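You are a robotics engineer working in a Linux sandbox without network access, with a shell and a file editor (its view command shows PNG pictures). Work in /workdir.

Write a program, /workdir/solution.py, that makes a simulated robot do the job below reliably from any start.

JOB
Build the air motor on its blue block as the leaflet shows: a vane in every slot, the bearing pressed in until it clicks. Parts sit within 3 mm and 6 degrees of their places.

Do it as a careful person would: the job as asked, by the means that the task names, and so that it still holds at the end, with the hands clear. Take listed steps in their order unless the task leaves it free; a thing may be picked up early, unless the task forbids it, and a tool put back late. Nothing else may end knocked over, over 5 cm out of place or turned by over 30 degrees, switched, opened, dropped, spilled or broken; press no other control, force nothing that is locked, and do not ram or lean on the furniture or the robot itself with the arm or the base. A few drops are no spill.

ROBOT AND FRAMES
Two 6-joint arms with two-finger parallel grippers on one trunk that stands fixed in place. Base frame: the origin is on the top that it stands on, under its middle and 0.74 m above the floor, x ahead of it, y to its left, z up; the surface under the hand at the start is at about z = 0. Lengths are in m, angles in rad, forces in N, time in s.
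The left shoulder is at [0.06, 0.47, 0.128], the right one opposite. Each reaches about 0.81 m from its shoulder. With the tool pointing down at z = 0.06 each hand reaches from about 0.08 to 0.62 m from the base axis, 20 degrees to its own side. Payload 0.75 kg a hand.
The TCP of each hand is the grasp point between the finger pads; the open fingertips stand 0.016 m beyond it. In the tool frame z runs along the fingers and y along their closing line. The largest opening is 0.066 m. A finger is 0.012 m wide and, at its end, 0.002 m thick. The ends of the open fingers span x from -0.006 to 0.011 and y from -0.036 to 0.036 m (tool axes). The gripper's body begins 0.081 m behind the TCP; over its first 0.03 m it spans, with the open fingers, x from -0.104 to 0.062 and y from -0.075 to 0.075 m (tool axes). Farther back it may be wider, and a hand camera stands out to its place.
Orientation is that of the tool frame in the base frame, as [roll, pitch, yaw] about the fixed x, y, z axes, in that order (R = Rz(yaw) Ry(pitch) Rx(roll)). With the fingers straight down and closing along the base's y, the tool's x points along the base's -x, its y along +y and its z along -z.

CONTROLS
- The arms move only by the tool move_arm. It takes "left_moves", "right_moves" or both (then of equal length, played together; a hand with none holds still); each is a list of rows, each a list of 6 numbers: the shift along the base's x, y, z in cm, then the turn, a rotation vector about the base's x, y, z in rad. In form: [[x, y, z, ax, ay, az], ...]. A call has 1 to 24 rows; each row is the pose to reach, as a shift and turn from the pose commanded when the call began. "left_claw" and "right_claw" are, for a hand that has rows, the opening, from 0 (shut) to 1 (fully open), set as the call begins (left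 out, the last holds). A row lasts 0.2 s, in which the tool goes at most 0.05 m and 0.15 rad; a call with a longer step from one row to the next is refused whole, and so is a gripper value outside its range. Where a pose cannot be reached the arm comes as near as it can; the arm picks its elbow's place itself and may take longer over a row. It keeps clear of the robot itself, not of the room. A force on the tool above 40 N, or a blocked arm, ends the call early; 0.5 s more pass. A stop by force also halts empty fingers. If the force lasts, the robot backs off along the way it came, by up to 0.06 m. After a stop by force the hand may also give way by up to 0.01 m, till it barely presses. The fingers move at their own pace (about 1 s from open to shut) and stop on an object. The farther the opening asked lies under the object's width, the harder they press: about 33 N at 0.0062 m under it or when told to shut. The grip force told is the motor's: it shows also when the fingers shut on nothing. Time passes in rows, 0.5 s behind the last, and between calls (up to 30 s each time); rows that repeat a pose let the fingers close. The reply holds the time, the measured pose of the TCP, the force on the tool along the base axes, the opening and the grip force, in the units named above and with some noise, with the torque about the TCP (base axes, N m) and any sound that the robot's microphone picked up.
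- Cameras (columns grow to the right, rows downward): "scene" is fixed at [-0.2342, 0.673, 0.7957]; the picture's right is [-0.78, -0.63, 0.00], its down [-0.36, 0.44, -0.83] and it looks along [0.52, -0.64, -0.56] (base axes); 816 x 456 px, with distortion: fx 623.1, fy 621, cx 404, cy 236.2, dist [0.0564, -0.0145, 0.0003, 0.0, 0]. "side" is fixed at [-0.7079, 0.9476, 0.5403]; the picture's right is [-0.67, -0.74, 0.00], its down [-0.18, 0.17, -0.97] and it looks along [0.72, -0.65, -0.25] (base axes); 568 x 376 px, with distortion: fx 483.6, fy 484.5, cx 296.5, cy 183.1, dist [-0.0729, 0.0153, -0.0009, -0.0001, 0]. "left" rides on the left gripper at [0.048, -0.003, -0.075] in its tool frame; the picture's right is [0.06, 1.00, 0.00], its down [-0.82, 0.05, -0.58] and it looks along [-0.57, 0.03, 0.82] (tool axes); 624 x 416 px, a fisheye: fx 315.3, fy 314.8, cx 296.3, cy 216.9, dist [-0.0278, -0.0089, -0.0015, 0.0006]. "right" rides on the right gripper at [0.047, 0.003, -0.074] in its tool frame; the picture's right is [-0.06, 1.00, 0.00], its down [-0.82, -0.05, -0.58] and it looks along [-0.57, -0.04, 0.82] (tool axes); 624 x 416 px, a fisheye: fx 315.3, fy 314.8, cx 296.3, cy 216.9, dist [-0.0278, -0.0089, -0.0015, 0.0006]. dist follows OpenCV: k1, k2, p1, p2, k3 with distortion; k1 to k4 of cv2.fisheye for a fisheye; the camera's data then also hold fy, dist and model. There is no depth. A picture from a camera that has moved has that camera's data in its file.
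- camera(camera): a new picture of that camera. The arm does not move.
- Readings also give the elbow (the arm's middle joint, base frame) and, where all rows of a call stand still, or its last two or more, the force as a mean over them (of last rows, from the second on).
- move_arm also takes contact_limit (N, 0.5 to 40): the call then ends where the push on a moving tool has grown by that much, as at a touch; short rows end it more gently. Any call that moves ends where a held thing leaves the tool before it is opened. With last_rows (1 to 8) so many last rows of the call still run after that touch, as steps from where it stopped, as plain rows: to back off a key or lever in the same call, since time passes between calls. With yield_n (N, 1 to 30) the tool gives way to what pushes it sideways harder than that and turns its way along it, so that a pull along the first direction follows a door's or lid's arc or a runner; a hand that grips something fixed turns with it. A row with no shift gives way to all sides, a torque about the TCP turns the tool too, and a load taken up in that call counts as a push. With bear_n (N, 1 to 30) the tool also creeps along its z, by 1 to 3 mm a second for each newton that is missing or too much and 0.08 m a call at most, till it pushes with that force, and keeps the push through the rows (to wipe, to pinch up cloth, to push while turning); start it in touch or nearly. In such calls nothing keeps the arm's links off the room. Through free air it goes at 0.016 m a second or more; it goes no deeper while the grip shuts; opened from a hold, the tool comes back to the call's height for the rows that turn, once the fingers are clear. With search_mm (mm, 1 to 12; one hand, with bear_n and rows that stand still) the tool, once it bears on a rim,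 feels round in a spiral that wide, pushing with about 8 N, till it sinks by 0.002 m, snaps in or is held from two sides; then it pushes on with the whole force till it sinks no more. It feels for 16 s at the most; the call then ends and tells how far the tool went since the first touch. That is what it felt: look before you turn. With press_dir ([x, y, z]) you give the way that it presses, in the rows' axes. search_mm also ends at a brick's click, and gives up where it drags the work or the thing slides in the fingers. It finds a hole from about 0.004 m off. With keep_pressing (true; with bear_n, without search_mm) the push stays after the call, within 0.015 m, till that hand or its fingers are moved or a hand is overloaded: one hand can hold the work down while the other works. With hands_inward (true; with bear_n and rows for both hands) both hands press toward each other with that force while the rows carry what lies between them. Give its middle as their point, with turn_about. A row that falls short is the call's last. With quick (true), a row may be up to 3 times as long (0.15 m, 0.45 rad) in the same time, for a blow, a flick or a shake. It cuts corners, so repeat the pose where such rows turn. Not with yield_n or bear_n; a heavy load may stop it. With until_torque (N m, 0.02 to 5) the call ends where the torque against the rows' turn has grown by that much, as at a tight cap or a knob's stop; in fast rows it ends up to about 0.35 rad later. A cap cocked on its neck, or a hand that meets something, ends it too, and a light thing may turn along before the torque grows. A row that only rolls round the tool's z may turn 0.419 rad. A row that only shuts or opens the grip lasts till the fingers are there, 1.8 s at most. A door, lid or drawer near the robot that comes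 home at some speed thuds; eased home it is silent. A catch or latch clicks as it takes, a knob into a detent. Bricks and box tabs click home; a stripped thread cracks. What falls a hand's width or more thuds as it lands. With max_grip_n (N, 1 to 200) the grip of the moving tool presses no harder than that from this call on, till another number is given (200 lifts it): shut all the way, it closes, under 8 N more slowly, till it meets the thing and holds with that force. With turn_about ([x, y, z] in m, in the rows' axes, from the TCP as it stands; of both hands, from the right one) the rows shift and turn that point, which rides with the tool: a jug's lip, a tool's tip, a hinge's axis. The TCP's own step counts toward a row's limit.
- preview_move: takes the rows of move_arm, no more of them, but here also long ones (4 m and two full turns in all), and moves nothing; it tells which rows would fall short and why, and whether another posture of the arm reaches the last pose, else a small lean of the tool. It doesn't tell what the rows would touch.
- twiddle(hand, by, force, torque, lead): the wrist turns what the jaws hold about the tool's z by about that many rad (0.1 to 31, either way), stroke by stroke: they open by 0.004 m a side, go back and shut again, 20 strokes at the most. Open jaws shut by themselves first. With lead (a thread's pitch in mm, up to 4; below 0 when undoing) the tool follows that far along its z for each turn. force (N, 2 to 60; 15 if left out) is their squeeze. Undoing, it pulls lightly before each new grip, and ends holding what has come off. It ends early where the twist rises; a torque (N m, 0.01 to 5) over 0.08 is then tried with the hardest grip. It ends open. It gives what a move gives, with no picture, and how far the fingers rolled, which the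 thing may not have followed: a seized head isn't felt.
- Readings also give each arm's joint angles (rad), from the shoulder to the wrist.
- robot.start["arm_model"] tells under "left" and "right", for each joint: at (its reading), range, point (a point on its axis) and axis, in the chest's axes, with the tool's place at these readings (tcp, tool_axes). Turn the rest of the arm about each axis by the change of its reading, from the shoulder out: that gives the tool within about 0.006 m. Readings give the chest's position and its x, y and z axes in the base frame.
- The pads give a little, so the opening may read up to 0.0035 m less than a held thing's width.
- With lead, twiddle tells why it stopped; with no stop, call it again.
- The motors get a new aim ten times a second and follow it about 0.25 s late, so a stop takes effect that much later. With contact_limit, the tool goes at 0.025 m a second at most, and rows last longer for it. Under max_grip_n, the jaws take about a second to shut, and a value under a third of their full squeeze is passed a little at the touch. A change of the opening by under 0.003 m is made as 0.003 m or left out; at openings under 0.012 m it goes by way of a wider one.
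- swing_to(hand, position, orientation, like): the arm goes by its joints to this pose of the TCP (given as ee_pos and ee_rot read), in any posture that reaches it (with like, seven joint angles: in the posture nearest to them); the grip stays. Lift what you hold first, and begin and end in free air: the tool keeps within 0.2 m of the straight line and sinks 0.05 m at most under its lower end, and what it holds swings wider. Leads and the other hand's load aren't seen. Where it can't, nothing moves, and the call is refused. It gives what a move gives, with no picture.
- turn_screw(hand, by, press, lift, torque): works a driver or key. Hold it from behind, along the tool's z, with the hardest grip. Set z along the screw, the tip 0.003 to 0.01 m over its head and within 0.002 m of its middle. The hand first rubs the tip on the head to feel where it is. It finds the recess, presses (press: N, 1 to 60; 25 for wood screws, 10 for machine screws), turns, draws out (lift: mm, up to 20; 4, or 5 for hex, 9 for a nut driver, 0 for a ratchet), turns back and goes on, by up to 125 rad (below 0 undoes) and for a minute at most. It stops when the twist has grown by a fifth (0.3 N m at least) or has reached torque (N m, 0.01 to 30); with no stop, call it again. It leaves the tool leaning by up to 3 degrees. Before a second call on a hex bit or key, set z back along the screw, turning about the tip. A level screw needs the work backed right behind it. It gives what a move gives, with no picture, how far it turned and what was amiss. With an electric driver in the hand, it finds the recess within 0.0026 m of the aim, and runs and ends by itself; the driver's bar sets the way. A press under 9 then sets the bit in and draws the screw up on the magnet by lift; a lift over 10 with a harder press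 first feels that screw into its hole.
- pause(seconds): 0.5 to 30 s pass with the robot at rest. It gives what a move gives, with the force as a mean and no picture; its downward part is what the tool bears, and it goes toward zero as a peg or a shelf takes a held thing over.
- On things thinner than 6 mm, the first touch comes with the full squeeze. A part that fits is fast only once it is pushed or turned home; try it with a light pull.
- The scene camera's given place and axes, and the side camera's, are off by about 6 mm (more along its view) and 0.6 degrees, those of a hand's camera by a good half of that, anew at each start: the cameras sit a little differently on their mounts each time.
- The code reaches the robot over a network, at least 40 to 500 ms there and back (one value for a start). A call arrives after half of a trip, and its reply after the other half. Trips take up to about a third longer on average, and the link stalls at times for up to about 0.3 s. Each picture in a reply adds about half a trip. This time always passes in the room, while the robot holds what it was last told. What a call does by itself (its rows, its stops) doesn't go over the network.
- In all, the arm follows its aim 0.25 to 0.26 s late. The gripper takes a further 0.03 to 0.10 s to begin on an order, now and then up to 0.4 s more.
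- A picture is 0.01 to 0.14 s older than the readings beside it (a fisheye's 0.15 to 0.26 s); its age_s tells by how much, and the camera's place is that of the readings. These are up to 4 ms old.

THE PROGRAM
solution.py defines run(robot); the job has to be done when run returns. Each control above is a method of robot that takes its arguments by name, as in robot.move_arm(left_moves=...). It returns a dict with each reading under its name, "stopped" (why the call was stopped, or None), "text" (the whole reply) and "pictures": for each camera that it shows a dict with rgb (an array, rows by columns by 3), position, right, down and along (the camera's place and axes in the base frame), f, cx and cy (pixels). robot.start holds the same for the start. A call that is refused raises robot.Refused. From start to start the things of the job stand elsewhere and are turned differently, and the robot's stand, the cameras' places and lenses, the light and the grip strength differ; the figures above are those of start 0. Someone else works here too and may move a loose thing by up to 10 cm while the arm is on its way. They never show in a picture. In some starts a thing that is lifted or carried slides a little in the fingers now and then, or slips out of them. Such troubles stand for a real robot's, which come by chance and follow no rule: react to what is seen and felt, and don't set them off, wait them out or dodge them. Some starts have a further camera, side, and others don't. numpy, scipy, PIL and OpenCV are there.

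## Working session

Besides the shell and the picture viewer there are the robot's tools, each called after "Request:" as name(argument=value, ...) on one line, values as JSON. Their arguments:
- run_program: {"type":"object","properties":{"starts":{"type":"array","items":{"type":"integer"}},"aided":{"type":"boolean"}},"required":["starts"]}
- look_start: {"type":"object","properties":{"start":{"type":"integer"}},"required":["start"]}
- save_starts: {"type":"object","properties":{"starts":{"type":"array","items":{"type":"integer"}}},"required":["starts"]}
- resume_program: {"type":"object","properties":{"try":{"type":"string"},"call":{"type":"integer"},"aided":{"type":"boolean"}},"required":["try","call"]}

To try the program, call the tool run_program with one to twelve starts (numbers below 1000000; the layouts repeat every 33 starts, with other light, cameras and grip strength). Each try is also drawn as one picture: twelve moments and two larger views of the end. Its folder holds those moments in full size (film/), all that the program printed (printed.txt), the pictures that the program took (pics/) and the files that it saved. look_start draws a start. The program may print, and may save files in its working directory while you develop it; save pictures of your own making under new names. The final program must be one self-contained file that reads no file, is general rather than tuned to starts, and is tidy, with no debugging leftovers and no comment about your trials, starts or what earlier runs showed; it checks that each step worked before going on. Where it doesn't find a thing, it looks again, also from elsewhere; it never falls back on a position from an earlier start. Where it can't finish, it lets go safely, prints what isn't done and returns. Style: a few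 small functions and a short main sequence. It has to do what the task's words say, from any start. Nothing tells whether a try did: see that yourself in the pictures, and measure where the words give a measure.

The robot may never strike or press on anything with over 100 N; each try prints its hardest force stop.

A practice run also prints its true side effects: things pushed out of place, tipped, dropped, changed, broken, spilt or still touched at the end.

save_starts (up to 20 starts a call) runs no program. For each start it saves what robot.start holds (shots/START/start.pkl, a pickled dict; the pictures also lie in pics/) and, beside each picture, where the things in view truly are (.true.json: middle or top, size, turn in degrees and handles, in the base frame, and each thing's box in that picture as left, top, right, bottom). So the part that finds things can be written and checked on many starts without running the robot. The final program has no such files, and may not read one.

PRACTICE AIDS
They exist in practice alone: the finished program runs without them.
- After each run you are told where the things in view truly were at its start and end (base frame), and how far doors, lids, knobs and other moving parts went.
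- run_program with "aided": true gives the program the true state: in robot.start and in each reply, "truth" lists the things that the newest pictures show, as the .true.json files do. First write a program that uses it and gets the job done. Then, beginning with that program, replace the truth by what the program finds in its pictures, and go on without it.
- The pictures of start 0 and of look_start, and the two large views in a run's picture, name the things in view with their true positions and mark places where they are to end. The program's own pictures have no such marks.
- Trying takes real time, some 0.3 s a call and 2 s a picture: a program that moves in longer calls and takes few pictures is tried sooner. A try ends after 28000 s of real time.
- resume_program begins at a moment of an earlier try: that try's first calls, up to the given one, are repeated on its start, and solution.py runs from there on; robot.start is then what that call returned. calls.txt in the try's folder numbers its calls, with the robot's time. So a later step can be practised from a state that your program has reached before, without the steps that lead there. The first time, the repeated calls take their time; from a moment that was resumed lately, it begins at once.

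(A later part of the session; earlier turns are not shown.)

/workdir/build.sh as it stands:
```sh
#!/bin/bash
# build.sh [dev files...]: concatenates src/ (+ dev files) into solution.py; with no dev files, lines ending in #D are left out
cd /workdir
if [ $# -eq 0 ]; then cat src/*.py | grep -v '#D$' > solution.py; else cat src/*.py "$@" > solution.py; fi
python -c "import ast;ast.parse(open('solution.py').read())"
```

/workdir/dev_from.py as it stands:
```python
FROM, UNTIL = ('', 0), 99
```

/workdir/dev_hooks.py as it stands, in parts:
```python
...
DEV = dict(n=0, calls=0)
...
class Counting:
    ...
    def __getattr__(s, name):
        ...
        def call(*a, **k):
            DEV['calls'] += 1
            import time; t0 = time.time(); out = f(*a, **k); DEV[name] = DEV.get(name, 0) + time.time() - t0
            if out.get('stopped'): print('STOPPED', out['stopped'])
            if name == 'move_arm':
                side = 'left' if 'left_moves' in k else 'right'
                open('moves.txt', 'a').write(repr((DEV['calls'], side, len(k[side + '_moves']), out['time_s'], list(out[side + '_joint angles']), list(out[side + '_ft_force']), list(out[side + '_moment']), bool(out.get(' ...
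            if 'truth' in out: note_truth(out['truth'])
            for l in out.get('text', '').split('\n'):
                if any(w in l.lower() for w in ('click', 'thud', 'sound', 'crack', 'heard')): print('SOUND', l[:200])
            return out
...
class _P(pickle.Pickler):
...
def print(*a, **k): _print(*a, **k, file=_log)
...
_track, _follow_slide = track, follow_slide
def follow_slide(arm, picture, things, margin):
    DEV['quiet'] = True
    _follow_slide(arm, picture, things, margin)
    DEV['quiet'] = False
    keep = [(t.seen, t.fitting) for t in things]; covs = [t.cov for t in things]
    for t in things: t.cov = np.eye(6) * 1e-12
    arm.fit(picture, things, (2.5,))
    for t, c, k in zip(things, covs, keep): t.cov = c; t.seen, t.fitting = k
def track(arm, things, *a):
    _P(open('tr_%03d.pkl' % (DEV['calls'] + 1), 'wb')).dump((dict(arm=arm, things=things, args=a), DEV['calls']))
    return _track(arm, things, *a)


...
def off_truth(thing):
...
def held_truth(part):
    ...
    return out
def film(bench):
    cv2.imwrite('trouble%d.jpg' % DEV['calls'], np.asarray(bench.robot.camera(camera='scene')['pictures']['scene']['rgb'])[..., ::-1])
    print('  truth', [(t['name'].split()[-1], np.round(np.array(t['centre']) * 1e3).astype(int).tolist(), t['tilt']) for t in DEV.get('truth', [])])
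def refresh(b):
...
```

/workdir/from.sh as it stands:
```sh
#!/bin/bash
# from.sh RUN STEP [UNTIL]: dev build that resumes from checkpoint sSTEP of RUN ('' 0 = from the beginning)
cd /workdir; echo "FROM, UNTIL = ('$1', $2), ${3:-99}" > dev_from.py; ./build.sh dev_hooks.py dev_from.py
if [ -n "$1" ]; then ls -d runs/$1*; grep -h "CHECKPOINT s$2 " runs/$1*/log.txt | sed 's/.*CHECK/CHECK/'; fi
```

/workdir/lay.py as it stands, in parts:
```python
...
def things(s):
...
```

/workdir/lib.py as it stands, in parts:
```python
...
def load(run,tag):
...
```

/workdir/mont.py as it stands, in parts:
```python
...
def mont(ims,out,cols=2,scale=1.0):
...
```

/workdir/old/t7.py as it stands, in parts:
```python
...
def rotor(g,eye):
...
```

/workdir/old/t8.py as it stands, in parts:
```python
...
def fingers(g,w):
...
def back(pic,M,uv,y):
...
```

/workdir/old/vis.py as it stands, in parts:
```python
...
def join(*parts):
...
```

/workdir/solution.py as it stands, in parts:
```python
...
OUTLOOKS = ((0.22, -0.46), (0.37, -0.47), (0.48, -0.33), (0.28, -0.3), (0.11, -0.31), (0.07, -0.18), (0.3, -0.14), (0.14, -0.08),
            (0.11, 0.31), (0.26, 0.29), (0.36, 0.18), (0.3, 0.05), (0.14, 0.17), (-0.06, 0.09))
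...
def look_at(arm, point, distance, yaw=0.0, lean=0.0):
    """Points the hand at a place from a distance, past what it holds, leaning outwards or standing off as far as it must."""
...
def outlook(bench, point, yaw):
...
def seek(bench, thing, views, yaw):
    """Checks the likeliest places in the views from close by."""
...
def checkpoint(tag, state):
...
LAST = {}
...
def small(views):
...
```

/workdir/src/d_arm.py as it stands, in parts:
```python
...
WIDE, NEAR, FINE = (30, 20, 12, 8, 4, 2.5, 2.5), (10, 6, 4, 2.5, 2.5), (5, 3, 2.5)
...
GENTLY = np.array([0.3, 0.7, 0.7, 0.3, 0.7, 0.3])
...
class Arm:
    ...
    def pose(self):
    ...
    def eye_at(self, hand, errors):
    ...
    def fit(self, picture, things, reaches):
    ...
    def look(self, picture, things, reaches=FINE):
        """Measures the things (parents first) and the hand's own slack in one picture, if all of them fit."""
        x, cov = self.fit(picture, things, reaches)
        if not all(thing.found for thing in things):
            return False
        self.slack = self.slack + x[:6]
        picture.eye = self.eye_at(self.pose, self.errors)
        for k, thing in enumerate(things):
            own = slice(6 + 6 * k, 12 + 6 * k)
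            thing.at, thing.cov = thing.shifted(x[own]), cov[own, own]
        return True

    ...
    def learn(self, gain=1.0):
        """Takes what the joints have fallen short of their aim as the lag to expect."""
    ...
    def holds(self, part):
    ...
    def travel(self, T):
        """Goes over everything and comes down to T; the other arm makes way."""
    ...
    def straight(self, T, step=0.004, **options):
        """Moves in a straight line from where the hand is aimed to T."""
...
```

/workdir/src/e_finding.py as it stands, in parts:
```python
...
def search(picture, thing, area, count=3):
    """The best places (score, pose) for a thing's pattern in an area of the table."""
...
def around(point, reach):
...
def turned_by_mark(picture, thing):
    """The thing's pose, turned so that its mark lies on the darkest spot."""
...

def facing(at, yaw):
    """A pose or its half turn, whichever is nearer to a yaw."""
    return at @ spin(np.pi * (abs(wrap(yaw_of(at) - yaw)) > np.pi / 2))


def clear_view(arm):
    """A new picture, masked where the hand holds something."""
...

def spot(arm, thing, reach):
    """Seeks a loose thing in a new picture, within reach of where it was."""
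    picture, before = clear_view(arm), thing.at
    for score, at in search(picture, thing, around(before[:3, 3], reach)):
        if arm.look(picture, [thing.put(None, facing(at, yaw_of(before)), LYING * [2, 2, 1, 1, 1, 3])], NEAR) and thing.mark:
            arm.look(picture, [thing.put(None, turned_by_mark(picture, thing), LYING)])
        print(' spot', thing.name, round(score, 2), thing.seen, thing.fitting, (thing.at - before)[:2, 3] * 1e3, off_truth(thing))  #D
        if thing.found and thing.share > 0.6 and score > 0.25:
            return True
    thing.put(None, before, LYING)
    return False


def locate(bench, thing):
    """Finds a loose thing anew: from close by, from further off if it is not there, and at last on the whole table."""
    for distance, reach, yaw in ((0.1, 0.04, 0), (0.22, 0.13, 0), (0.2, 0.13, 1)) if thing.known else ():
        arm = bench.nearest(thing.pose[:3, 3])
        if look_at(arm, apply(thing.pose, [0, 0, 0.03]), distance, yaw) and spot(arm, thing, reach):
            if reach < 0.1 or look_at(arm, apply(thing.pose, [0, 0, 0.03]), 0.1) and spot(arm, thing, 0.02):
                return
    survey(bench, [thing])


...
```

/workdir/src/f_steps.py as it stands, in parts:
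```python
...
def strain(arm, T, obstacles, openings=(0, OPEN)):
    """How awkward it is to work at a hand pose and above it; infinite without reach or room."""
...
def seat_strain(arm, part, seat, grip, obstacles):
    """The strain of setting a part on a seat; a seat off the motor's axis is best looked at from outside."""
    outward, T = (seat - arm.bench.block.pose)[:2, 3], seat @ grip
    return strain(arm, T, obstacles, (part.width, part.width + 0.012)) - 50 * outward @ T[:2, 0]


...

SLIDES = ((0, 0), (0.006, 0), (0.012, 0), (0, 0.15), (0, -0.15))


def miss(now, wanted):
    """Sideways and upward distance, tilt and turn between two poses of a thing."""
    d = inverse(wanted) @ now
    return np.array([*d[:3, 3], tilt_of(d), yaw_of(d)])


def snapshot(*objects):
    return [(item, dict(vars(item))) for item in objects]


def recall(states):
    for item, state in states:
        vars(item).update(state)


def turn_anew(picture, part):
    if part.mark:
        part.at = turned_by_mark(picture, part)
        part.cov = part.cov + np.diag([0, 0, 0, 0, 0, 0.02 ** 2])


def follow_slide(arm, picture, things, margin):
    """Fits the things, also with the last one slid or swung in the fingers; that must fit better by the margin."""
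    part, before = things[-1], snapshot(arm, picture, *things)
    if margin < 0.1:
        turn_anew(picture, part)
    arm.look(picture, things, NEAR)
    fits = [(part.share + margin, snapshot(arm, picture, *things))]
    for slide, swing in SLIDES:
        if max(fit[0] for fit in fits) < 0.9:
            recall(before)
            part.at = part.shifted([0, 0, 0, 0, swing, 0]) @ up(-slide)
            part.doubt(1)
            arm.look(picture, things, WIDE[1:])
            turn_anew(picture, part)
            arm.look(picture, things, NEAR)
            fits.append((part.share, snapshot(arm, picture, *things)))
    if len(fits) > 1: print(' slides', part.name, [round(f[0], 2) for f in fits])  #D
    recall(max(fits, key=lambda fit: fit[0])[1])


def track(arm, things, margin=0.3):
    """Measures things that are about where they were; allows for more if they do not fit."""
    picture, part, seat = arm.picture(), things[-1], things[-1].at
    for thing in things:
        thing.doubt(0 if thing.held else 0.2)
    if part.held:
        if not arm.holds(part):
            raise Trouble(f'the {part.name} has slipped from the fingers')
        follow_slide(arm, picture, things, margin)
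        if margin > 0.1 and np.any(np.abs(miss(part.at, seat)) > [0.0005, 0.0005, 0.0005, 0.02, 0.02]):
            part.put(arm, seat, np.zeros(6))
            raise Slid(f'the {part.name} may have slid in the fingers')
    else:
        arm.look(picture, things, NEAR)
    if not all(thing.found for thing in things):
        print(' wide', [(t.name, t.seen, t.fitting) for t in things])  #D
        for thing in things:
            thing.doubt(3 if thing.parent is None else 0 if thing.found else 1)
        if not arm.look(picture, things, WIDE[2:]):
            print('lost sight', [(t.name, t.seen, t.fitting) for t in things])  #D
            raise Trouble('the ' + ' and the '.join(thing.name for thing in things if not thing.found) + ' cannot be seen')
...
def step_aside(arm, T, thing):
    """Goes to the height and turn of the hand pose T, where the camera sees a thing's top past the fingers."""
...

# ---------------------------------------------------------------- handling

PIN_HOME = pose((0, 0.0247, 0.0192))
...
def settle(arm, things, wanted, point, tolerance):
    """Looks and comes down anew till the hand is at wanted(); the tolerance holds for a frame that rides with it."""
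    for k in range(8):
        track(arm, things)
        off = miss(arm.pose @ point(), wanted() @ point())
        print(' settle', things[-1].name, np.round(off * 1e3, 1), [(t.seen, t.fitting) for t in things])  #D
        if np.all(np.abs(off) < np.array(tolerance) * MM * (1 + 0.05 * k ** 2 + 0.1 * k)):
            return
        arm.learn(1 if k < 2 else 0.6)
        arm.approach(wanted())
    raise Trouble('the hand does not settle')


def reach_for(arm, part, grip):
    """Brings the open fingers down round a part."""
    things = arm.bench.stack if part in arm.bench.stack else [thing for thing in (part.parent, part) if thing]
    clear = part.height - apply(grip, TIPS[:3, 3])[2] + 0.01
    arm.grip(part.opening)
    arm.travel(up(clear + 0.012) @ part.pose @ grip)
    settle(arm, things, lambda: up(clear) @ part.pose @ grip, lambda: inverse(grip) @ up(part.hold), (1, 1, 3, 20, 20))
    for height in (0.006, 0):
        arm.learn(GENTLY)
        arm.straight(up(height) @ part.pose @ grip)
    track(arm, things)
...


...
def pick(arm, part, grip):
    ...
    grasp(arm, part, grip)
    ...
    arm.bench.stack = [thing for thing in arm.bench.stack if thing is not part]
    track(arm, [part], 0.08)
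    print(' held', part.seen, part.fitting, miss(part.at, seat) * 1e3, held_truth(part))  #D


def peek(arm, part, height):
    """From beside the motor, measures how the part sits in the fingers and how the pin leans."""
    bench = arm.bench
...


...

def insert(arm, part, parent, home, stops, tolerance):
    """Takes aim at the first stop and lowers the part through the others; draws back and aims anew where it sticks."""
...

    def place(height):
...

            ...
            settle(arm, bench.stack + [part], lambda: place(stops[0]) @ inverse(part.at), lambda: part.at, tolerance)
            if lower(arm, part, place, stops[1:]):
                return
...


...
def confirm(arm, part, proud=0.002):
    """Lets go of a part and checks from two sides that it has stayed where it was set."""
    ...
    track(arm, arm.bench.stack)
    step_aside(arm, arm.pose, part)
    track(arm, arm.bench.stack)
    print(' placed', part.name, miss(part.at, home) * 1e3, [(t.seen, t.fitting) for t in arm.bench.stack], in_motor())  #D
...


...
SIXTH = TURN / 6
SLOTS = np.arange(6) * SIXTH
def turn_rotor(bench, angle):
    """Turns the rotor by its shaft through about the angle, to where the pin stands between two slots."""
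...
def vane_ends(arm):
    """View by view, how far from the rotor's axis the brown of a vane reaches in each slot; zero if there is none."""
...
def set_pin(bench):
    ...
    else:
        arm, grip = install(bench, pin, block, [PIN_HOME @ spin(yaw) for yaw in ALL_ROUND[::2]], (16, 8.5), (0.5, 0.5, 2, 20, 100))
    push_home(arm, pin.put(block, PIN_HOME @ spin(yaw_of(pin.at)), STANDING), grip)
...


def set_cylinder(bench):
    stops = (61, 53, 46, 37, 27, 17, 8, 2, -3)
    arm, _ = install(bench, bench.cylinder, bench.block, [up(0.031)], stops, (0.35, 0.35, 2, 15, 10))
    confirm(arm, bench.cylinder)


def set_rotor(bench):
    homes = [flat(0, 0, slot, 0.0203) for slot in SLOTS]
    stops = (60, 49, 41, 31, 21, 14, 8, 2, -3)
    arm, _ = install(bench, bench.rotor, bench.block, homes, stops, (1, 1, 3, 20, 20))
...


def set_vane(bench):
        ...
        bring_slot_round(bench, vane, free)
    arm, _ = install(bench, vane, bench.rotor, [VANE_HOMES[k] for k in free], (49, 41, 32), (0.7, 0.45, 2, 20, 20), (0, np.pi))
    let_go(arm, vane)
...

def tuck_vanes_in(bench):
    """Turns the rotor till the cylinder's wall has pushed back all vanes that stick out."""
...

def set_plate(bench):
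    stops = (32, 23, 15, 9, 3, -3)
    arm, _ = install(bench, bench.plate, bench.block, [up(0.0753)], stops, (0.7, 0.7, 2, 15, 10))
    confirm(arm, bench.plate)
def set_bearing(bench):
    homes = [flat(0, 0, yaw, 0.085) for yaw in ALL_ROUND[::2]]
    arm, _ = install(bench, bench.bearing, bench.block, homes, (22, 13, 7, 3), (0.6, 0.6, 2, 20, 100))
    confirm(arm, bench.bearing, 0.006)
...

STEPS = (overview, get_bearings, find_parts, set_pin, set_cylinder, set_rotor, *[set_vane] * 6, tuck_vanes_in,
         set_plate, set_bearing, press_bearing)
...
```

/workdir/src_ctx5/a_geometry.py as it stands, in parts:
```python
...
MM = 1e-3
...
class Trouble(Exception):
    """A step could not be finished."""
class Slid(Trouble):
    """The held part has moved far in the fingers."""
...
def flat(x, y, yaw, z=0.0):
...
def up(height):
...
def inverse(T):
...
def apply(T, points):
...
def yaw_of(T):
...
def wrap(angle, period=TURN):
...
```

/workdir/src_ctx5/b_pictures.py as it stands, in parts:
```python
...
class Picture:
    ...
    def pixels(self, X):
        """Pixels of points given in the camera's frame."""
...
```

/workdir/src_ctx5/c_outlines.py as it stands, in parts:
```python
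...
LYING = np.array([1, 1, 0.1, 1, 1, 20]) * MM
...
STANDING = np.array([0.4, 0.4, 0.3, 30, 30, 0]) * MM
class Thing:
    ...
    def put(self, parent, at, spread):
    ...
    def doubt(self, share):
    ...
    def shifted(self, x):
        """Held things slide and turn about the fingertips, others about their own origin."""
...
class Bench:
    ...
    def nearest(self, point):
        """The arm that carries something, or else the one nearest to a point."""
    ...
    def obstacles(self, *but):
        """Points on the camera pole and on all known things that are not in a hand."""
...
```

View /workdir/v/a.png

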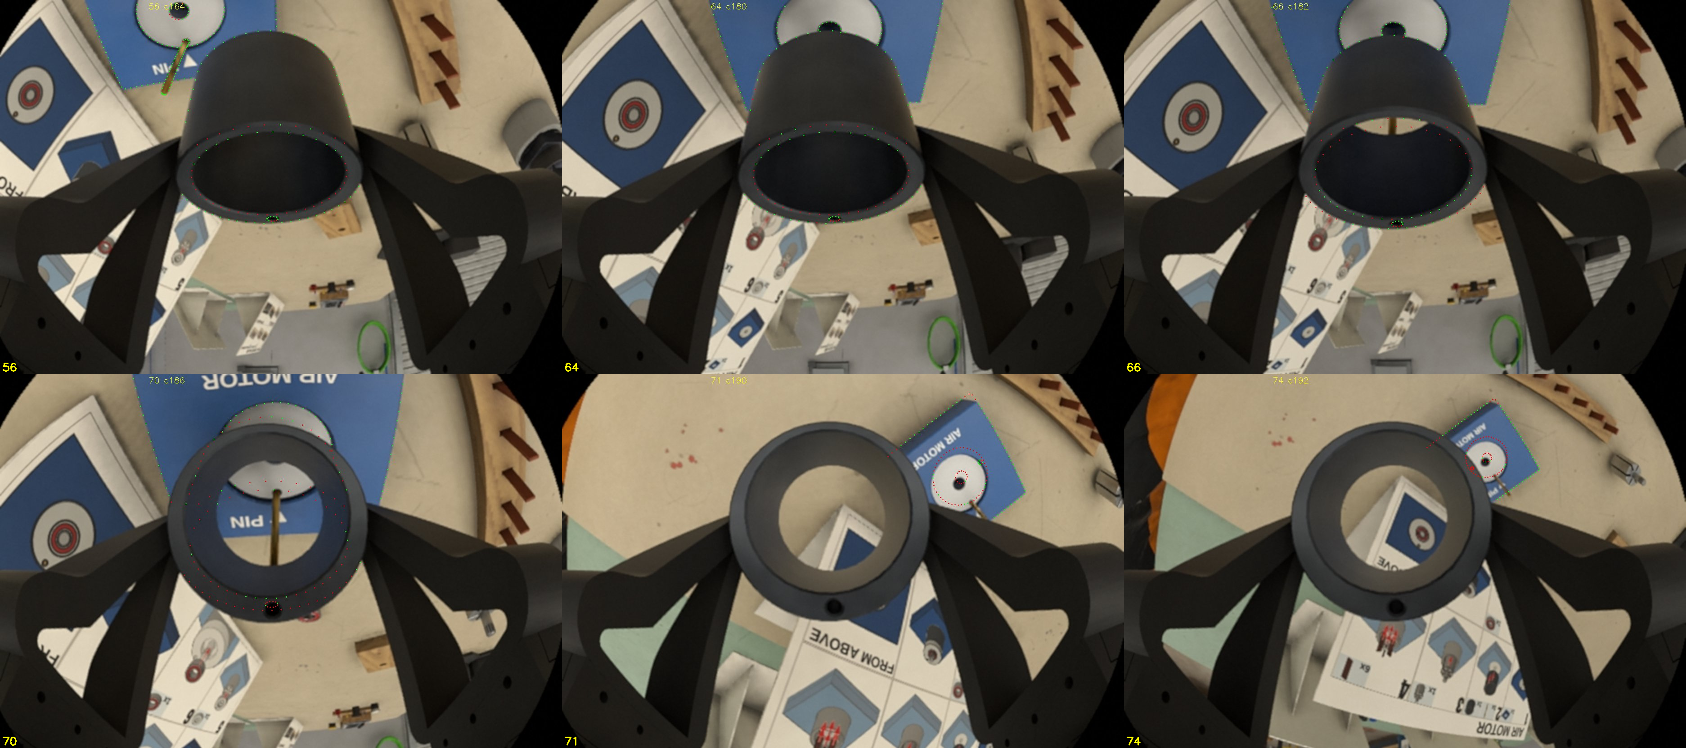

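```bash
cd /workdir; cat > /tmp/p2.py <<'EOF'
def sub(f, a, b):
    s = open(f).read(); assert s.count(a) == 1, (f, a, s.count(a)); open(f, 'w').write(s.replace(a, b))
def between(f, a, b, new):
    s = open(f).read(); i, j = s.index(a), s.index(b); open(f, 'w').write(s[:i] + new + s[j:])
D, E, F = 'src/d_arm.py', 'src/e_finding.py', 'src/f_steps.py'
sub(D, '''in one picture, if all of them fit."""''', '''in one picture, if all that stand fit."""''')
sub(D, '''        if not all(thing.found for thing in things):
            return False''', '''        if not all(thing.found or thing.held for thing in things):
            return False''')
between(F, 'SLIDES = ', 'def miss(', '''SLIDES = ((0, 0), (0.006, 0), (0.012, 0), (0, 0.15), (0, -0.15), (0, 0.33), (0, -0.33))


''')
between(F, 'def snapshot(', 'def turn_anew(', '')
sub(E, '''def facing(at, yaw):''', '''def snapshot(*objects):
    return [(item, dict(vars(item))) for item in objects]


def recall(states):
    for item, state in states:
        vars(item).update(state)


def facing(at, yaw):''')
between(E, 'def spot(', 'def locate(', '''def spot(arm, thing, reach):
    """Seeks a loose thing in a new picture, within reach of where it was."""
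    picture, yaw = clear_view(arm), yaw_of(thing.at)
    before = snapshot(arm, picture, thing)
    fits = [(0.6, before)]
    for score, at in search(picture, thing, around(thing.at[:3, 3], reach)):
        for guess in (facing(at, yaw), flat(*at[:2, 3], yaw)) if score > 0.25 else ():
            recall(before)
            if arm.look(picture, [thing.put(None, guess, LYING * [2, 2, 1, 1, 1, 3])], NEAR) and thing.mark:
                arm.look(picture, [thing.put(None, turned_by_mark(picture, thing), LYING)])
            fits.append((thing.share, snapshot(arm, picture, thing)))
    best = max(fits, key=lambda fit: fit[0])[1]
    recall(best)
    print(' spot', thing.name, [round(fit[0], 2) for fit in fits[1:]], thing.seen, thing.fitting, (thing.at - before[2][1]['at'])[:2, 3] * 1e3, off_truth(thing))  #D
    return best is not before


''')
between(F, 'def follow_slide(', '# ---------------------------------------------------------------- handling', '''def follow_slide(arm, picture, things, margin):
    """Fits the things, also with the last one slid or swung in the fingers; that must fit better by the margin."""
    part, before = things[-1], snapshot(arm, picture, *things)
    fits = [(part.share + margin, before)]
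    for slide, swing in SLIDES:
        if max(fit[0] for fit in fits) < 0.9:
            recall(before)
            part.at = part.shifted([0, 0, 0, 0, swing, 0]) @ up(-slide)
            part.doubt(1)
            arm.look(picture, things, WIDE[1:])
            turn_anew(picture, part)
            arm.look(picture, things, NEAR)
            fits.append((part.share, snapshot(arm, picture, *things)))
    if len(fits) > 1: print(' slides', part.name, [round(f[0], 2) for f in fits])  #D
    recall(max(fits, key=lambda fit: fit[0])[1])


def track(arm, things):
    """Measures things that are about where they were; allows for more if they do not fit."""
    picture = arm.picture()
    for part in arm.bench.carried:
        if not arm.holds(part):
            raise Trouble(f'the {part.name} has slipped from the fingers')
    standing = [thing for thing in things if not thing.held]
    for thing in standing:
        thing.doubt(0.2)
    if not arm.look(picture, things, NEAR):
        print(' wide', [(t.name, t.seen, t.fitting) for t in things])  #D
        for thing in standing:
            thing.doubt(3 if thing.parent is None else 0 if thing.found else 1)
        if not arm.look(picture, things, WIDE[2:]):
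            print('lost sight', [(t.name, t.seen, t.fitting) for t in things])  #D
            raise Trouble('the ' + ' and the '.join(thing.name for thing in standing if not thing.found) + ' cannot be seen')
    return picture


def measure_held(arm, things):
    """Measures how the last of the things sits in the fingers."""
    part, picture = things[-1], track(arm, things)
    if part.mark:
        turn_anew(picture, part)
        arm.look(picture, things, NEAR)
    follow_slide(arm, picture, things, 0.08)
    if not part.found:
        raise Trouble(f'the {part.name} cannot be seen in the fingers')


def check_held(arm, picture, things):
    """Makes sure that the last of the things still sits in the fingers as it was measured."""
    part, seat, before = things[-1], things[-1].at, snapshot(arm, *things)
    follow_slide(arm, picture, things, 0.3)
    steady = part.found and np.all(np.abs(miss(part.at, seat)) < [0.0005, 0.0005, 0.0005, 0.02, 0.02])
    recall(before)
    if not steady:
        raise Slid(f'the {part.name} has slid in the fingers')


def side_views(arm, T, thing):
    """Hand poses at the height and turn of T from which the camera sees a thing's top past the fingers, the easier first."""
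    top, eye = apply(thing.pose, [0, 0, thing.height]), arm.eye_at(T, arm.errors)[:3, 3]
    rays = [T[:3, :3] @ [-0.21, side, 1] for side in (0.4, -0.4)]
    views = [pose(top - eye - ray * (top - eye)[2] / ray[2]) @ T for ray in rays]
    strains = [strain(arm, view, arm.bench.obstacles()) for view in views]
    return [views[k] for k in np.argsort(strains) if strains[k] < np.inf] or [T]


''')
sub(F, '''        track(arm, things)
        off = miss''', '''        picture = track(arm, things)
        if things[-1].held:
            check_held(arm, picture, things)
        off = miss''')
sub(F, '''    track(arm, [part], 0.08)''', '''    measure_held(arm, [part])''')
between(F, 'def peek(', 'def insert(', '''def peek(arm, part, place):
    """From beside the motor, measures how the part sits in the fingers; for a part with a pin hole, also how the pin leans."""
    bench = arm.bench
    if part.mark:
        bench.pin.cov = np.diag((STANDING * [1, 1, 4, 1, 1, 1]) ** 2 + 1e-12)
    for view in side_views(arm, place @ inverse(part.at), bench.pin if part.mark else bench.stack[-1])[:2 if part.mark else 1]:
        arm.travel(view)
        part.doubt(0.2)
        before = part.at  #D
        measure_held(arm, bench.stack + [part])
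        print(' peek', part.name, part.seen, part.fitting, miss(part.at, before) * 1e3, held_truth(part), (bench.pin.seen, bench.pin.fitting, apply(bench.pin.at, [0, 0, .068]) * 1e3) if part.mark else '')  #D
    part.put(arm, part.at, np.zeros(6))


def lower(arm, part, place, stops):
    """Lowers the part from stop to stop, taking aim at each, till it is held up or swings; tells the height it got to."""
    free = arm.push
    for height in stops:
        arm.learn(GENTLY)
        arm.straight(place(height) @ inverse(part.at), 0.002)
        track(arm, arm.bench.stack + [part])
        short = miss(part.pose, place(height))[2]
        print(' lower', part.name, round(height * 1e3, 1), np.round(miss(part.pose, place(height)) * 1e3, 1), np.round(arm.push - free, 1), [(t.seen, t.fitting) for t in arm.bench.stack + [part]], held_truth(part))  #D
        if not part.found or arm.push - free > 6 and short > 0.001:
            break
    return height + short


''')
sub(F, '''            if lower(arm, part, place, stops[1:]):''', '''            if lower(arm, part, place, stops[1:]) < max(stops[-1], 0) + tolerance[2] * MM:''')
sub(F, '''    step_aside(arm, arm.pose, part)
''', '''    arm.travel(side_views(arm, arm.pose, part)[0])
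''')
sub(F, '''    """The strain of setting a part on a seat; a seat off the motor's axis is best looked at from outside."""
    outward, T = (seat - arm.bench.block.pose)[:2, 3], seat @ grip
''', '''    """The strain of setting a part on a seat; a seat or pin hole off the motor's axis is best looked at from outside."""
    outward, T = (seat @ (PIN_HOME if part.mark else np.eye(4)) - arm.bench.block.pose)[:2, 3], seat @ grip
''')
sub(F, '''(16, 8.5), (0.5, 0.5, 2, 20, 100)''', '''(16, 8.5), (0.5, 0.5, 2.8, 20, 100)''')
sub(F, '''(61, 53, 46, 37, 27, 17, 8, 2, -3)''', '''(61, 55.5, 51.5, 46, 38, 28, 18, 9, 2, -3)''')
sub(F, '''(0.35, 0.35, 2, 15, 10)''', '''(0.4, 0.4, 2, 15, 10)''')
sub(F, '''(60, 49, 41, 31, 21, 14, 8, 2, -3)''', '''(60, 49, 40, 28, 16, 9, 2, -3)''')
sub(F, '''(1, 1, 3, 20, 20))
    confirm(arm, bench.rotor)''', '''(1, 1, 6, 20, 20))
    confirm(arm, bench.rotor)''')
sub(F, '''(0.7, 0.45, 2, 20, 20)''', '''(0.7, 0.45, 3, 20, 20)''')
sub(F, '''(32, 23, 15, 9, 3, -3)''', '''(32, 23, 15.5, 11, 7, 2, -3)''')
sub(F, '''(0.7, 0.7, 2, 15, 10)''', '''(0.7, 0.7, 2.5, 15, 10)''')
sub(F, '''(0.6, 0.6, 2, 20, 100)''', '''(0.6, 0.6, 3, 20, 100)''')
between(F, 'def tuck_vanes_in(', 'def set_plate(', '''def check_vanes(bench):
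    """Looks for a vane in every slot; one that has crept far out is turned to where the wall pushes it back."""
    locate(bench, bench.block)
    views = np.array(list(vane_ends(bench.nearest(bench.block.pose[:3, 3]))))
    if not views.any(0).all():
        raise Trouble('a slot is empty')
    ends, yaw = np.array([np.median(seen[seen > 0]) for seen in views.T]), yaw_of(bench.rotor.at)
    to_pin = wrap(np.pi / 2 - yaw - SLOTS[np.argmax(ends)])
    turns = int(abs(to_pin) / SIXTH) if ends.max() > 0.0225 else 0
    for angle in [np.sign(to_pin) * SIXTH] * turns or [0] * int(abs(wrap(yaw, SIXTH)) > 0.06):
        turn_rotor(bench, angle)


''')
sub(F, '''tuck_vanes_in,''', '''check_vanes,''')
sub('dev_hooks.py', '''def track(arm, things, *a):
    _P(open('tr_%03d.pkl' % (DEV['calls'] + 1), 'wb')).dump((dict(arm=arm, things=things, args=a), DEV['calls']))
    return _track(arm, things, *a)''', '''def track(arm, things):
    _P(open('tr_%03d.pkl' % (DEV['calls'] + 1), 'wb')).dump((dict(arm=arm, things=things), DEV['calls']))
    return _track(arm, things)
_spot = spot
def spot(arm, thing, reach):
    DEV['quiet'] = True
    try: return _spot(arm, thing, reach)
    finally: DEV['quiet'] = False''')
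sub('dev_hooks.py', '''    keep = [(t.seen, t.fitting) for t in things]''', '''    if margin > 0.1: return
    keep = [(t.seen, t.fitting, t.found) for t in things]''')
sub('dev_hooks.py', '''t.cov = c; t.seen, t.fitting = k''', '''t.cov = c; t.seen, t.fitting, t.found = k''')
sub('dev_hooks.py', '''            DEV['calls'] += 1
''', '''            DEV['calls'] += 1
            if DEV['calls'] > 900 or DEV.get('troubles', 0) > 3: raise RuntimeError('enough')
''')
sub('dev_hooks.py', '''def film(bench):
''', '''def film(bench):
    DEV['troubles'] = DEV.get('troubles', 0) + 1
''')
EOF
python /tmp/p2.py; ./from.sh '' 0; python - <<'EOF'
import json,glob
for s in (1,6,34,39):
    for f in sorted(glob.glob(f'/workdir/shots/{s}/pics/*.true.json')):
        for t in json.load(open(f)) if isinstance(json.load(open(f)),list) else json.load(open(f)).get('things',[]):
            if 'rotor' in t['name'] and 'vane' not in t['name'] or 'pin' in t['name'] or 'block' in t['name']: print(s,f.split('_')[-1][:6],t)
EOF
```

```text
1 left.t {'name': 'motor bench block', 'centre': [0.155, 0.015, 0.017], 'size': [0.12, 0.11, 0.034], 'yaw': -52.0, 'tilt': 0, 'foot_top_z': [0.0, 0.034]}
1 left.t {'name': 'dowel pin', 'centre': [0.285, 0.052, 0.039], 'size': [0.004, 0.004, 0.068], 'yaw': -96.0, 'tilt': 0, 'foot_top_z': [0.005, 0.073]}
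1 left.t {'name': 'motor rotor', 'centre': [0.203, 0.165, 0.02], 'size': [0.04, 0.04, 0.083], 'yaw': -98.0, 'tilt': 90, 'foot_top_z': [0.0, 0.04], 'box': [9, -65, 73, 3]}
1 right. {'name': 'motor bench block', 'centre': [0.155, 0.015, 0.017], 'size': [0.12, 0.11, 0.034], 'yaw': -52.0, 'tilt': 0, 'foot_top_z': [0.0, 0.034], 'box': [523, -58, 613, 73]}
1 right. {'name': 'dowel pin', 'centre': [0.285, 0.052, 0.039], 'size': [0.004, 0.004, 0.068], 'yaw': -96.0, 'tilt': 0, 'foot_top_z': [0.005, 0.073], 'box': [598, 92, 623, 110]}
1 right. {'name': 'motor rotor', 'centre': [0.203, 0.165, 0.02], 'size': [0.04, 0.04, 0.083], 'yaw': -98.0, 'tilt': 90, 'foot_top_z': [0.0, 0.04]}
1 scene. {'name': 'motor bench block', 'centre': [0.155, 0.015, 0.017], 'size': [0.12, 0.11, 0.034], 'yaw': -52.0, 'tilt': 0, 'foot_top_z': [0.0, 0.034], 'box': [446, 313, 522, 383]}
1 scene. {'name': 'dowel pin', 'centre': [0.285, 0.052, 0.039], 'size': [0.004, 0.004, 0.068], 'yaw': -96.0, 'tilt': 0, 'foot_top_z': [0.005, 0.073], 'box': [404, 297, 406, 323]}
1 scene. {'name': 'motor rotor', 'centre': [0.203, 0.165, 0.02], 'size': [0.04, 0.04, 0.083], 'yaw': -98.0, 'tilt': 90, 'foot_top_z': [0.0, 0.04], 'box': [375, 363, 420, 406]}
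1 side.t {'name': 'motor bench block', 'centre': [0.155, 0.015, 0.017], 'size': [0.12, 0.11, 0.034], 'yaw': -52.0, 'tilt': 0, 'foot_top_z': [0.0, 0.034], 'box': [240, 124, 312, 174]}
1 side.t {'name': 'dowel pin', 'centre': [0.285, 0.052, 0.039], 'size': [0.004, 0.004, 0.068], 'yaw': -96.0, 'tilt': 0, 'foot_top_z': [0.005, 0.073], 'box': [334, 118, 338, 141]}
1 side.t {'name': 'motor rotor', 'centre': [0.203, 0.165, 0.02], 'size': [0.04, 0.04, 0.083], 'yaw': -98.0, 'tilt': 90, 'foot_top_z': [0.0, 0.04], 'box': [284, 106, 318, 125]}
6 left.t {'name': 'motor bench block', 'centre': [0.136, -0.108, 0.017], 'size': [0.12, 0.11, 0.034], 'yaw': 164.0, 'tilt': 0, 'foot_top_z': [0.0, 0.034]}
6 left.t {'name': 'dowel pin', 'centre': [0.201, 0.16, 0.039], 'size': [0.004, 0.004, 0.068], 'yaw': -126.0, 'tilt': 0, 'foot_top_z': [0.005, 0.073], 'box': [30, -51, 48, -35]}
6 left.t {'name': 'motor rotor', 'centre': [0.307, 0.167, 0.02], 'size': [0.04, 0.04, 0.083], 'yaw': 58.0, 'tilt': 90, 'foot_top_z': [-0.005, 0.044], 'box': [7, -17, 76, 78]}
6 left.t {'name': 'rotor holder', 'centre': [0.223, 0.191, 0.01], 'size': [0.13, 0.064, 0.019], 'yaw': -126.0, 'tilt': 0, 'foot_top_z': [0.0, 0.019], 'box': [-14, -96, 141, 55]}
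6 right. {'name': 'motor bench block', 'centre': [0.136, -0.108, 0.017], 'size': [0.12, 0.11, 0.034], 'yaw': 164.0, 'tilt': 0, 'foot_top_z': [0.0, 0.034], 'box': [351, -104, 509, 25]}
6 right. {'name': 'dowel pin', 'centre': [0.201, 0.16, 0.039], 'size': [0.004, 0.004, 0.068], 'yaw': -126.0, 'tilt': 0, 'foot_top_z': [0.005, 0.073], 'box': [551, 19, 581, 44]}
6 right. {'name': 'motor rotor', 'centre': [0.307, 0.167, 0.02], 'size': [0.04, 0.04, 0.083], 'yaw': 58.0, 'tilt': 90, 'foot_top_z': [-0.005, 0.044], 'box': [530, 53, 577, 113]}
6 right. {'name': 'rotor holder', 'centre': [0.223, 0.191, 0.01], 'size': [0.13, 0.064, 0.019], 'yaw': -126.0, 'tilt': 0, 'foot_top_z': [0.0, 0.019], 'box': [518, -12, 593, 89]}
6 scene. {'name': 'motor bench block', 'centre': [0.136, -0.108, 0.017], 'size': [0.12, 0.11, 0.034], 'yaw': 164.0, 'tilt': 0, 'foot_top_z': [0.0, 0.034], 'box': [382, 278, 475, 357]}
6 scene. {'name': 'dowel pin', 'centre': [0.201, 0.16, 0.039], 'size': [0.004, 0.004, 0.068], 'yaw': -126.0, 'tilt': 0, 'foot_top_z': [0.005, 0.073], 'box': [289, 380, 296, 404]}
6 scene. {'name': 'motor rotor', 'centre': [0.307, 0.167, 0.02], 'size': [0.04, 0.04, 0.083], 'yaw': 58.0, 'tilt': 90, 'foot_top_z': [-0.005, 0.044], 'box': [229, 350, 260, 395]}
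6 scene. {'name': 'rotor holder', 'centre': [0.223, 0.191, 0.01], 'size': [0.13, 0.064, 0.019], 'yaw': -126.0, 'tilt': 0, 'foot_top_z': [0.0, 0.019], 'box': [224, 381, 317, 445]}
6 side.t {'name': 'motor bench block', 'centre': [0.136, -0.108, 0.017], 'size': [0.12, 0.11, 0.034], 'yaw': 164.0, 'tilt': 0, 'foot_top_z': [0.0, 0.034], 'box': [218, 211, 286, 260]}
6 side.t {'name': 'dowel pin', 'centre': [0.201, 0.16, 0.039], 'size': [0.004, 0.004, 0.068], 'yaw': -126.0, 'tilt': 0, 'foot_top_z': [0.005, 0.073], 'box': [232, 157, 235, 180]}
6 side.t {'name': 'motor rotor', 'centre': [0.307, 0.167, 0.02], 'size': [0.04, 0.04, 0.083], 'yaw': 58.0, 'tilt': 90, 'foot_top_z': [-0.005, 0.044], 'box': [255, 161, 274, 178]}
6 side.t {'name': 'rotor holder', 'centre': [0.223, 0.191, 0.01], 'size': [0.13, 0.064, 0.019], 'yaw': -126.0, 'tilt': 0, 'foot_top_z': [0.0, 0.019], 'box': [217, 163, 256, 191]}
34 left.t {'name': 'motor bench block', 'centre': [0.155, 0.015, 0.017], 'size': [0.12, 0.11, 0.034], 'yaw': -52.0, 'tilt': 0, 'foot_top_z': [0.0, 0.034]}
34 left.t {'name': 'dowel pin', 'centre': [0.285, 0.052, 0.039], 'size': [0.004, 0.004, 0.068], 'yaw': -96.0, 'tilt': 0, 'foot_top_z': [0.005, 0.073]}
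34 left.t {'name': 'motor rotor', 'centre': [0.203, 0.165, 0.02], 'size': [0.04, 0.04, 0.083], 'yaw': -98.0, 'tilt': 90, 'foot_top_z': [0.0, 0.04], 'box': [20, -34, 33, -18]}
34 left.t {'name': 'rotor holder', 'centre': [0.288, 0.09, 0.01], 'size': [0.13, 0.064, 0.019], 'yaw': -96.0, 'tilt': 0, 'foot_top_z': [0.0, 0.019], 'box': [-21, -22, 49, 76]}
34 right. {'name': 'motor bench block', 'centre': [0.155, 0.015, 0.017], 'size': [0.12, 0.11, 0.034], 'yaw': -52.0, 'tilt': 0, 'foot_top_z': [0.0, 0.034], 'box': [477, -73, 616, 95]}
34 right. {'name': 'dowel pin', 'centre': [0.285, 0.052, 0.039], 'size': [0.004, 0.004, 0.068], 'yaw': -96.0, 'tilt': 0, 'foot_top_z': [0.005, 0.073], 'box': [565, 93, 588, 107]}
34 right. {'name': 'motor rotor', 'centre': [0.203, 0.165, 0.02], 'size': [0.04, 0.04, 0.083], 'yaw': -98.0, 'tilt': 90, 'foot_top_z': [0.0, 0.04], 'box': [578, 30, 620, 98]}
34 right. {'name': 'rotor holder', 'centre': [0.288, 0.09, 0.01], 'size': [0.13, 0.064, 0.019], 'yaw': -96.0, 'tilt': 0, 'foot_top_z': [0.0, 0.019], 'box': [536, 62, 607, 132]}
34 scene. {'name': 'motor bench block', 'centre': [0.155, 0.015, 0.017], 'size': [0.12, 0.11, 0.034], 'yaw': -52.0, 'tilt': 0, 'foot_top_z': [0.0, 0.034], 'box': [451, 300, 525, 369]}
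34 scene. {'name': 'dowel pin', 'centre': [0.285, 0.052, 0.039], 'size': [0.004, 0.004, 0.068], 'yaw': -96.0, 'tilt': 0, 'foot_top_z': [0.005, 0.073], 'box': [408, 284, 411, 310]}
34 scene. {'name': 'motor rotor', 'centre': [0.203, 0.165, 0.02], 'size': [0.04, 0.04, 0.083], 'yaw': -98.0, 'tilt': 90, 'foot_top_z': [0.0, 0.04], 'box': [380, 351, 424, 392]}
34 scene. {'name': 'rotor holder', 'centre': [0.288, 0.09, 0.01], 'size': [0.13, 0.064, 0.019], 'yaw': -96.0, 'tilt': 0, 'foot_top_z': [0.0, 0.019], 'box': [351, 293, 435, 358]}
34 side.t {'name': 'motor bench block', 'centre': [0.155, 0.015, 0.017], 'size': [0.12, 0.11, 0.034], 'yaw': -52.0, 'tilt': 0, 'foot_top_z': [0.0, 0.034], 'box': [285, 195, 339, 231]}
34 side.t {'name': 'dowel pin', 'centre': [0.285, 0.052, 0.039], 'size': [0.004, 0.004, 0.068], 'yaw': -96.0, 'tilt': 0, 'foot_top_z': [0.005, 0.073], 'box': [368, 200, 371, 224]}
34 side.t {'name': 'motor rotor', 'centre': [0.203, 0.165, 0.02], 'size': [0.04, 0.04, 0.083], 'yaw': -98.0, 'tilt': 90, 'foot_top_z': [0.0, 0.04], 'box': [358, 192, 385, 213]}
34 side.t {'name': 'rotor holder', 'centre': [0.288, 0.09, 0.01], 'size': [0.13, 0.064, 0.019], 'yaw': -96.0, 'tilt': 0, 'foot_top_z': [0.0, 0.019], 'box': [349, 209, 411, 240]}
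39 left.t {'name': 'motor bench block', 'centre': [0.136, -0.108, 0.017], 'size': [0.12, 0.11, 0.034], 'yaw': 164.0, 'tilt': 0, 'foot_top_z': [0.0, 0.034], 'box': [88, -121, 274, 39]}
39 left.t {'name': 'dowel pin', 'centre': [0.201, 0.16, 0.039], 'size': [0.004, 0.004, 0.068], 'yaw': -126.0, 'tilt': 0, 'foot_top_z': [0.005, 0.073], 'box': [472, 6, 514, 34]}
39 left.t {'name': 'motor rotor', 'centre': [0.306, 0.167, 0.02], 'size': [0.04, 0.04, 0.083], 'yaw': 58.0, 'tilt': 90, 'foot_top_z': [-0.005, 0.044], 'box': [441, 78, 512, 159]}
39 left.t {'name': 'rotor holder', 'centre': [0.223, 0.191, 0.01], 'size': [0.13, 0.064, 0.019], 'yaw': -126.0, 'tilt': 0, 'foot_top_z': [0.0, 0.019], 'box': [418, -35, 558, 121]}
39 right. {'name': 'motor bench block', 'centre': [0.136, -0.108, 0.017], 'size': [0.12, 0.11, 0.034], 'yaw': 164.0, 'tilt': 0, 'foot_top_z': [0.0, 0.034], 'box': [428, -103, 593, 41]}
39 right. {'name': 'dowel pin', 'centre': [0.201, 0.16, 0.039], 'size': [0.004, 0.004, 0.068], 'yaw': -126.0, 'tilt': 0, 'foot_top_z': [0.005, 0.073]}
39 right. {'name': 'motor rotor', 'centre': [0.306, 0.167, 0.02], 'size': [0.04, 0.04, 0.083], 'yaw': 58.0, 'tilt': 90, 'foot_top_z': [-0.005, 0.044], 'box': [578, 48, 623, 114]}
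39 right. {'name': 'rotor holder', 'centre': [0.223, 0.191, 0.01], 'size': [0.13, 0.064, 0.019], 'yaw': -126.0, 'tilt': 0, 'foot_top_z': [0.0, 0.019], 'box': [579, 11, 615, 80]}
39 scene. {'name': 'motor bench block', 'centre': [0.136, -0.108, 0.017], 'size': [0.12, 0.11, 0.034], 'yaw': 164.0, 'tilt': 0, 'foot_top_z': [0.0, 0.034], 'box': [338, 266, 391, 320]}
39 scene. {'name': 'dowel pin', 'centre': [0.201, 0.16, 0.039], 'size': [0.004, 0.004, 0.068], 'yaw': -126.0, 'tilt': 0, 'foot_top_z': [0.005, 0.073], 'box': [335, 196, 339, 215]}
39 scene. {'name': 'motor rotor', 'centre': [0.306, 0.167, 0.02], 'size': [0.04, 0.04, 0.083], 'yaw': 58.0, 'tilt': 90, 'foot_top_z': [-0.005, 0.044], 'box': [357, 189, 391, 206]}
39 scene. {'name': 'rotor holder', 'centre': [0.223, 0.191, 0.01], 'size': [0.13, 0.064, 0.019], 'yaw': -126.0, 'tilt': 0, 'foot_top_z': [0.0, 0.019], 'box': [323, 189, 356, 227]}
39 side.t {'name': 'motor bench block', 'centre': [0.136, -0.108, 0.017], 'size': [0.12, 0.11, 0.034], 'yaw': 164.0, 'tilt': 0, 'foot_top_z': [0.0, 0.034], 'box': [217, 225, 288, 264]}
39 side.t {'name': 'dowel pin', 'centre': [0.201, 0.16, 0.039], 'size': [0.004, 0.004, 0.068], 'yaw': -126.0, 'tilt': 0, 'foot_top_z': [0.005, 0.073], 'box': [258, 179, 260, 201]}
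39 side.t {'name': 'motor rotor', 'centre': [0.306, 0.167, 0.02], 'size': [0.04, 0.04, 0.083], 'yaw': 58.0, 'tilt': 90, 'foot_top_z': [-0.005, 0.044], 'box': [284, 187, 317, 205]}
39 side.t {'name': 'rotor holder', 'centre': [0.223, 0.191, 0.01], 'size': [0.13, 0.064, 0.019], 'yaw': -126.0, 'tilt': 0, 'foot_top_z': [0.0, 0.019], 'box': [242, 190, 287, 213]}
```

```bash
cd /workdir; cat > dev_x.py <<'EOF'
def find_parts(bench):
    views = [view for x, y in OUTLOOKS for view in outlook(bench, np.array([x, y, 0]), 0)]
    for thing in (bench.stand,):
        seek(bench, thing, views, 0)
    c = np.array(LAST['motor rotor']['centre']); arm = bench.nearest(c); pics = []
    for d, yaw, lean in ((0.22, 0, 0), (0.1, 0, 0), (0.1, 1.5, 0), (0.1, -1.5, 0), (0.08, 0, 0.7), (0.08, 1.5, 0.7), (0.08, -1.5, 0.7), (0.08, 1.5, -0.5), (0.08, -1.5, -0.5), (0.08, 0, -0.5)):
        if look_at(arm, c, d, yaw, lean): pics.append(arm.picture())
    checkpoint('lying', dict(bench=bench, views=small(views), pics=[p for _, p in small([(0, p) for p in pics])], truth=LAST))
STEPS = (overview, get_bearings, find_parts)
EOF
./from.sh '' 0; cat dev_x.py >> solution.py
```

```text
(no output)
```

Request:
run_program(starts=[1,6], aided=true)

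```text
start 1: the program ran to its end; ended at 272 s after 103 calls; force stops 0; side effects: none; picture: runs/042_start1/film.png
truly, at the start (base frame, m): motor bench block middle [0.155, 0.015, 0.017], turned -52.0 degrees; motor cylinder middle [0.305, -0.106, 0.023], turned -164.0 degrees; dowel pin middle [0.285, 0.052, 0.039], turned -96.0 degrees; motor rotor middle [0.203, 0.165, 0.02], turned -98.0 degrees; rotor vane middle [0.313, -0.281, 0.028], turned -11.0 degrees; rotor vane middle [0.306, -0.317, 0.028], turned -11.0 degrees; rotor vane middle [0.299, -0.352, 0.028], turned -11.0 degrees; rotor vane middle [0.293, -0.387, 0.028], turned -11.0 degrees; rotor vane middle [0.286, -0.423, 0.028], turned -11.0 degrees; rotor vane middle [0.28, -0.458, 0.028], turned -11.0 degrees; front end plate middle [0.4, -0.215, 0.006], turned -116.0 degrees; ball bearing middle [0.167, -0.269, 0.004], turned 124.0 degrees; vane holder middle [0.296, -0.37, 0.009], turned -101.0 degrees; fuse stand middle [0.275, 0.79, 0.007], turned 0.0 degrees
truly, at the end (base frame, m): motor bench block middle [0.155, 0.015, 0.017], turned -52.0 degrees; motor cylinder middle [0.305, -0.106, 0.023], turned -164.0 degrees; dowel pin middle [0.285, 0.052, 0.039], turned -96.0 degrees; motor rotor middle [0.203, 0.165, 0.02], turned -98.0 degrees; rotor vane middle [0.313, -0.281, 0.028], turned -11.0 degrees; rotor vane middle [0.306, -0.317, 0.028], turned -11.0 degrees; rotor vane middle [0.299, -0.352, 0.028], turned -11.0 degrees; rotor vane middle [0.293, -0.387, 0.028], turned -11.0 degrees; rotor vane middle [0.286, -0.423, 0.028], turned -11.0 degrees; rotor vane middle [0.28, -0.458, 0.028], turned -11.0 degrees; front end plate middle [0.4, -0.215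, 0.006], turned -116.0 degrees; ball bearing middle [0.167, -0.269, 0.004], turned 124.0 degrees; vane holder middle [0.296, -0.37, 0.009], turned -101.0 degrees; fuse stand middle [0.275, 0.79, 0.007], turned 0.0 degrees

start 6: the program ran to its end; ended at 221 s after 96 calls; force stops 0; side effects: none; picture: runs/042_start6/film.png
truly, at the start (base frame, m): motor bench block middle [0.136, -0.108, 0.017], turned 164.0 degrees; motor cylinder middle [0.232, 0.04, 0.023], turned -34.0 degrees; dowel pin middle [0.201, 0.16, 0.039], turned -126.0 degrees; motor rotor middle [0.307, 0.167, 0.02], turned 58.0 degrees; rotor vane middle [0.297, -0.277, 0.028], turned 15.0 degrees; rotor vane middle [0.306, -0.312, 0.028], turned 15.0 degrees; rotor vane middle [0.315, -0.347, 0.028], turned 15.0 degrees; rotor vane middle [0.325, -0.381, 0.028], turned 15.0 degrees; rotor vane middle [0.334, -0.416, 0.028], turned 15.0 degrees; rotor vane middle [0.343, -0.451, 0.028], turned 15.0 degrees; front end plate middle [0.403, -0.121, 0.006], turned 126.0 degrees; ball bearing middle [0.429, -0.379, 0.004], turned -16.0 degrees; vane holder middle [0.32, -0.364, 0.009], turned -75.0 degrees; rotor holder middle [0.223, 0.191, 0.01], turned -126.0 degrees; fuse stand middle [0.275, 0.79, 0.007], turned 0.0 degrees; air motor leaflet middle [0.586, -0.137, 0.133], turned -93.0 degrees
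truly, at the end (base frame, m): motor bench block middle [0.136, -0.108, 0.017], turned 164.0 degrees; motor cylinder middle [0.232, 0.04, 0.023], turned -34.0 degrees; dowel pin middle [0.201, 0.16, 0.039], turned -126.0 degrees; motor rotor middle [0.307, 0.167, 0.02], turned 58.0 degrees; rotor vane middle [0.297, -0.277, 0.028], turned 15.0 degrees; rotor vane middle [0.306, -0.312, 0.028], turned 15.0 degrees; rotor vane middle [0.315, -0.347, 0.028], turned 15.0 degrees; rotor vane middle [0.325, -0.381, 0.028], turned 15.0 degrees; rotor vane middle [0.334, -0.416, 0.028], turned 15.0 degrees; rotor vane middle [0.343, -0.451, 0.028], turned 15.0 degrees; front end plate middle [0.403, -0.121, 0.006], turned 126.0 degrees; ball bearing middle [0.429, -0.379, 0.004], turned -16.0 degrees; vane holder middle [0.32, -0.364, 0.009], turned -75.0 degrees; fuse stand middle [0.275, 0.79, 0.007], turned 0.0 degrees
```

```bash
cd /workdir; cat > t15.py <<'EOF'
from lib import *
ims=[]
for s in (1,6):
    st=load(f'042_start{s}','lying'); c=np.array(st['truth']['motor rotor']['centre']); print(len(st['pics']), st['truth']['motor rotor'])
    for p in st['pics'][:10]:
        u=p.pixels(apply(inverse(p.eye),c)); x,y=int(np.clip(u[0]-110,0,404)),int(np.clip(u[1]-110,0,196))
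        ims.append(p.rgb[y:y+220,x:x+220,::-1].astype(np.uint8))
mont(ims,'v/a.png',5,1.5)
EOF
python t15.py
```

```text
10 {'name': 'motor rotor', 'centre': [0.203, 0.165, 0.02], 'size': [0.04, 0.04, 0.083], 'yaw': -98.0, 'tilt': 90, 'foot_top_z': [0.0, 0.04]}
9 {'name': 'motor rotor', 'centre': [0.307, 0.167, 0.02], 'size': [0.04, 0.04, 0.083], 'yaw': 58.0, 'tilt': 90, 'foot_top_z': [-0.005, 0.044]}
```

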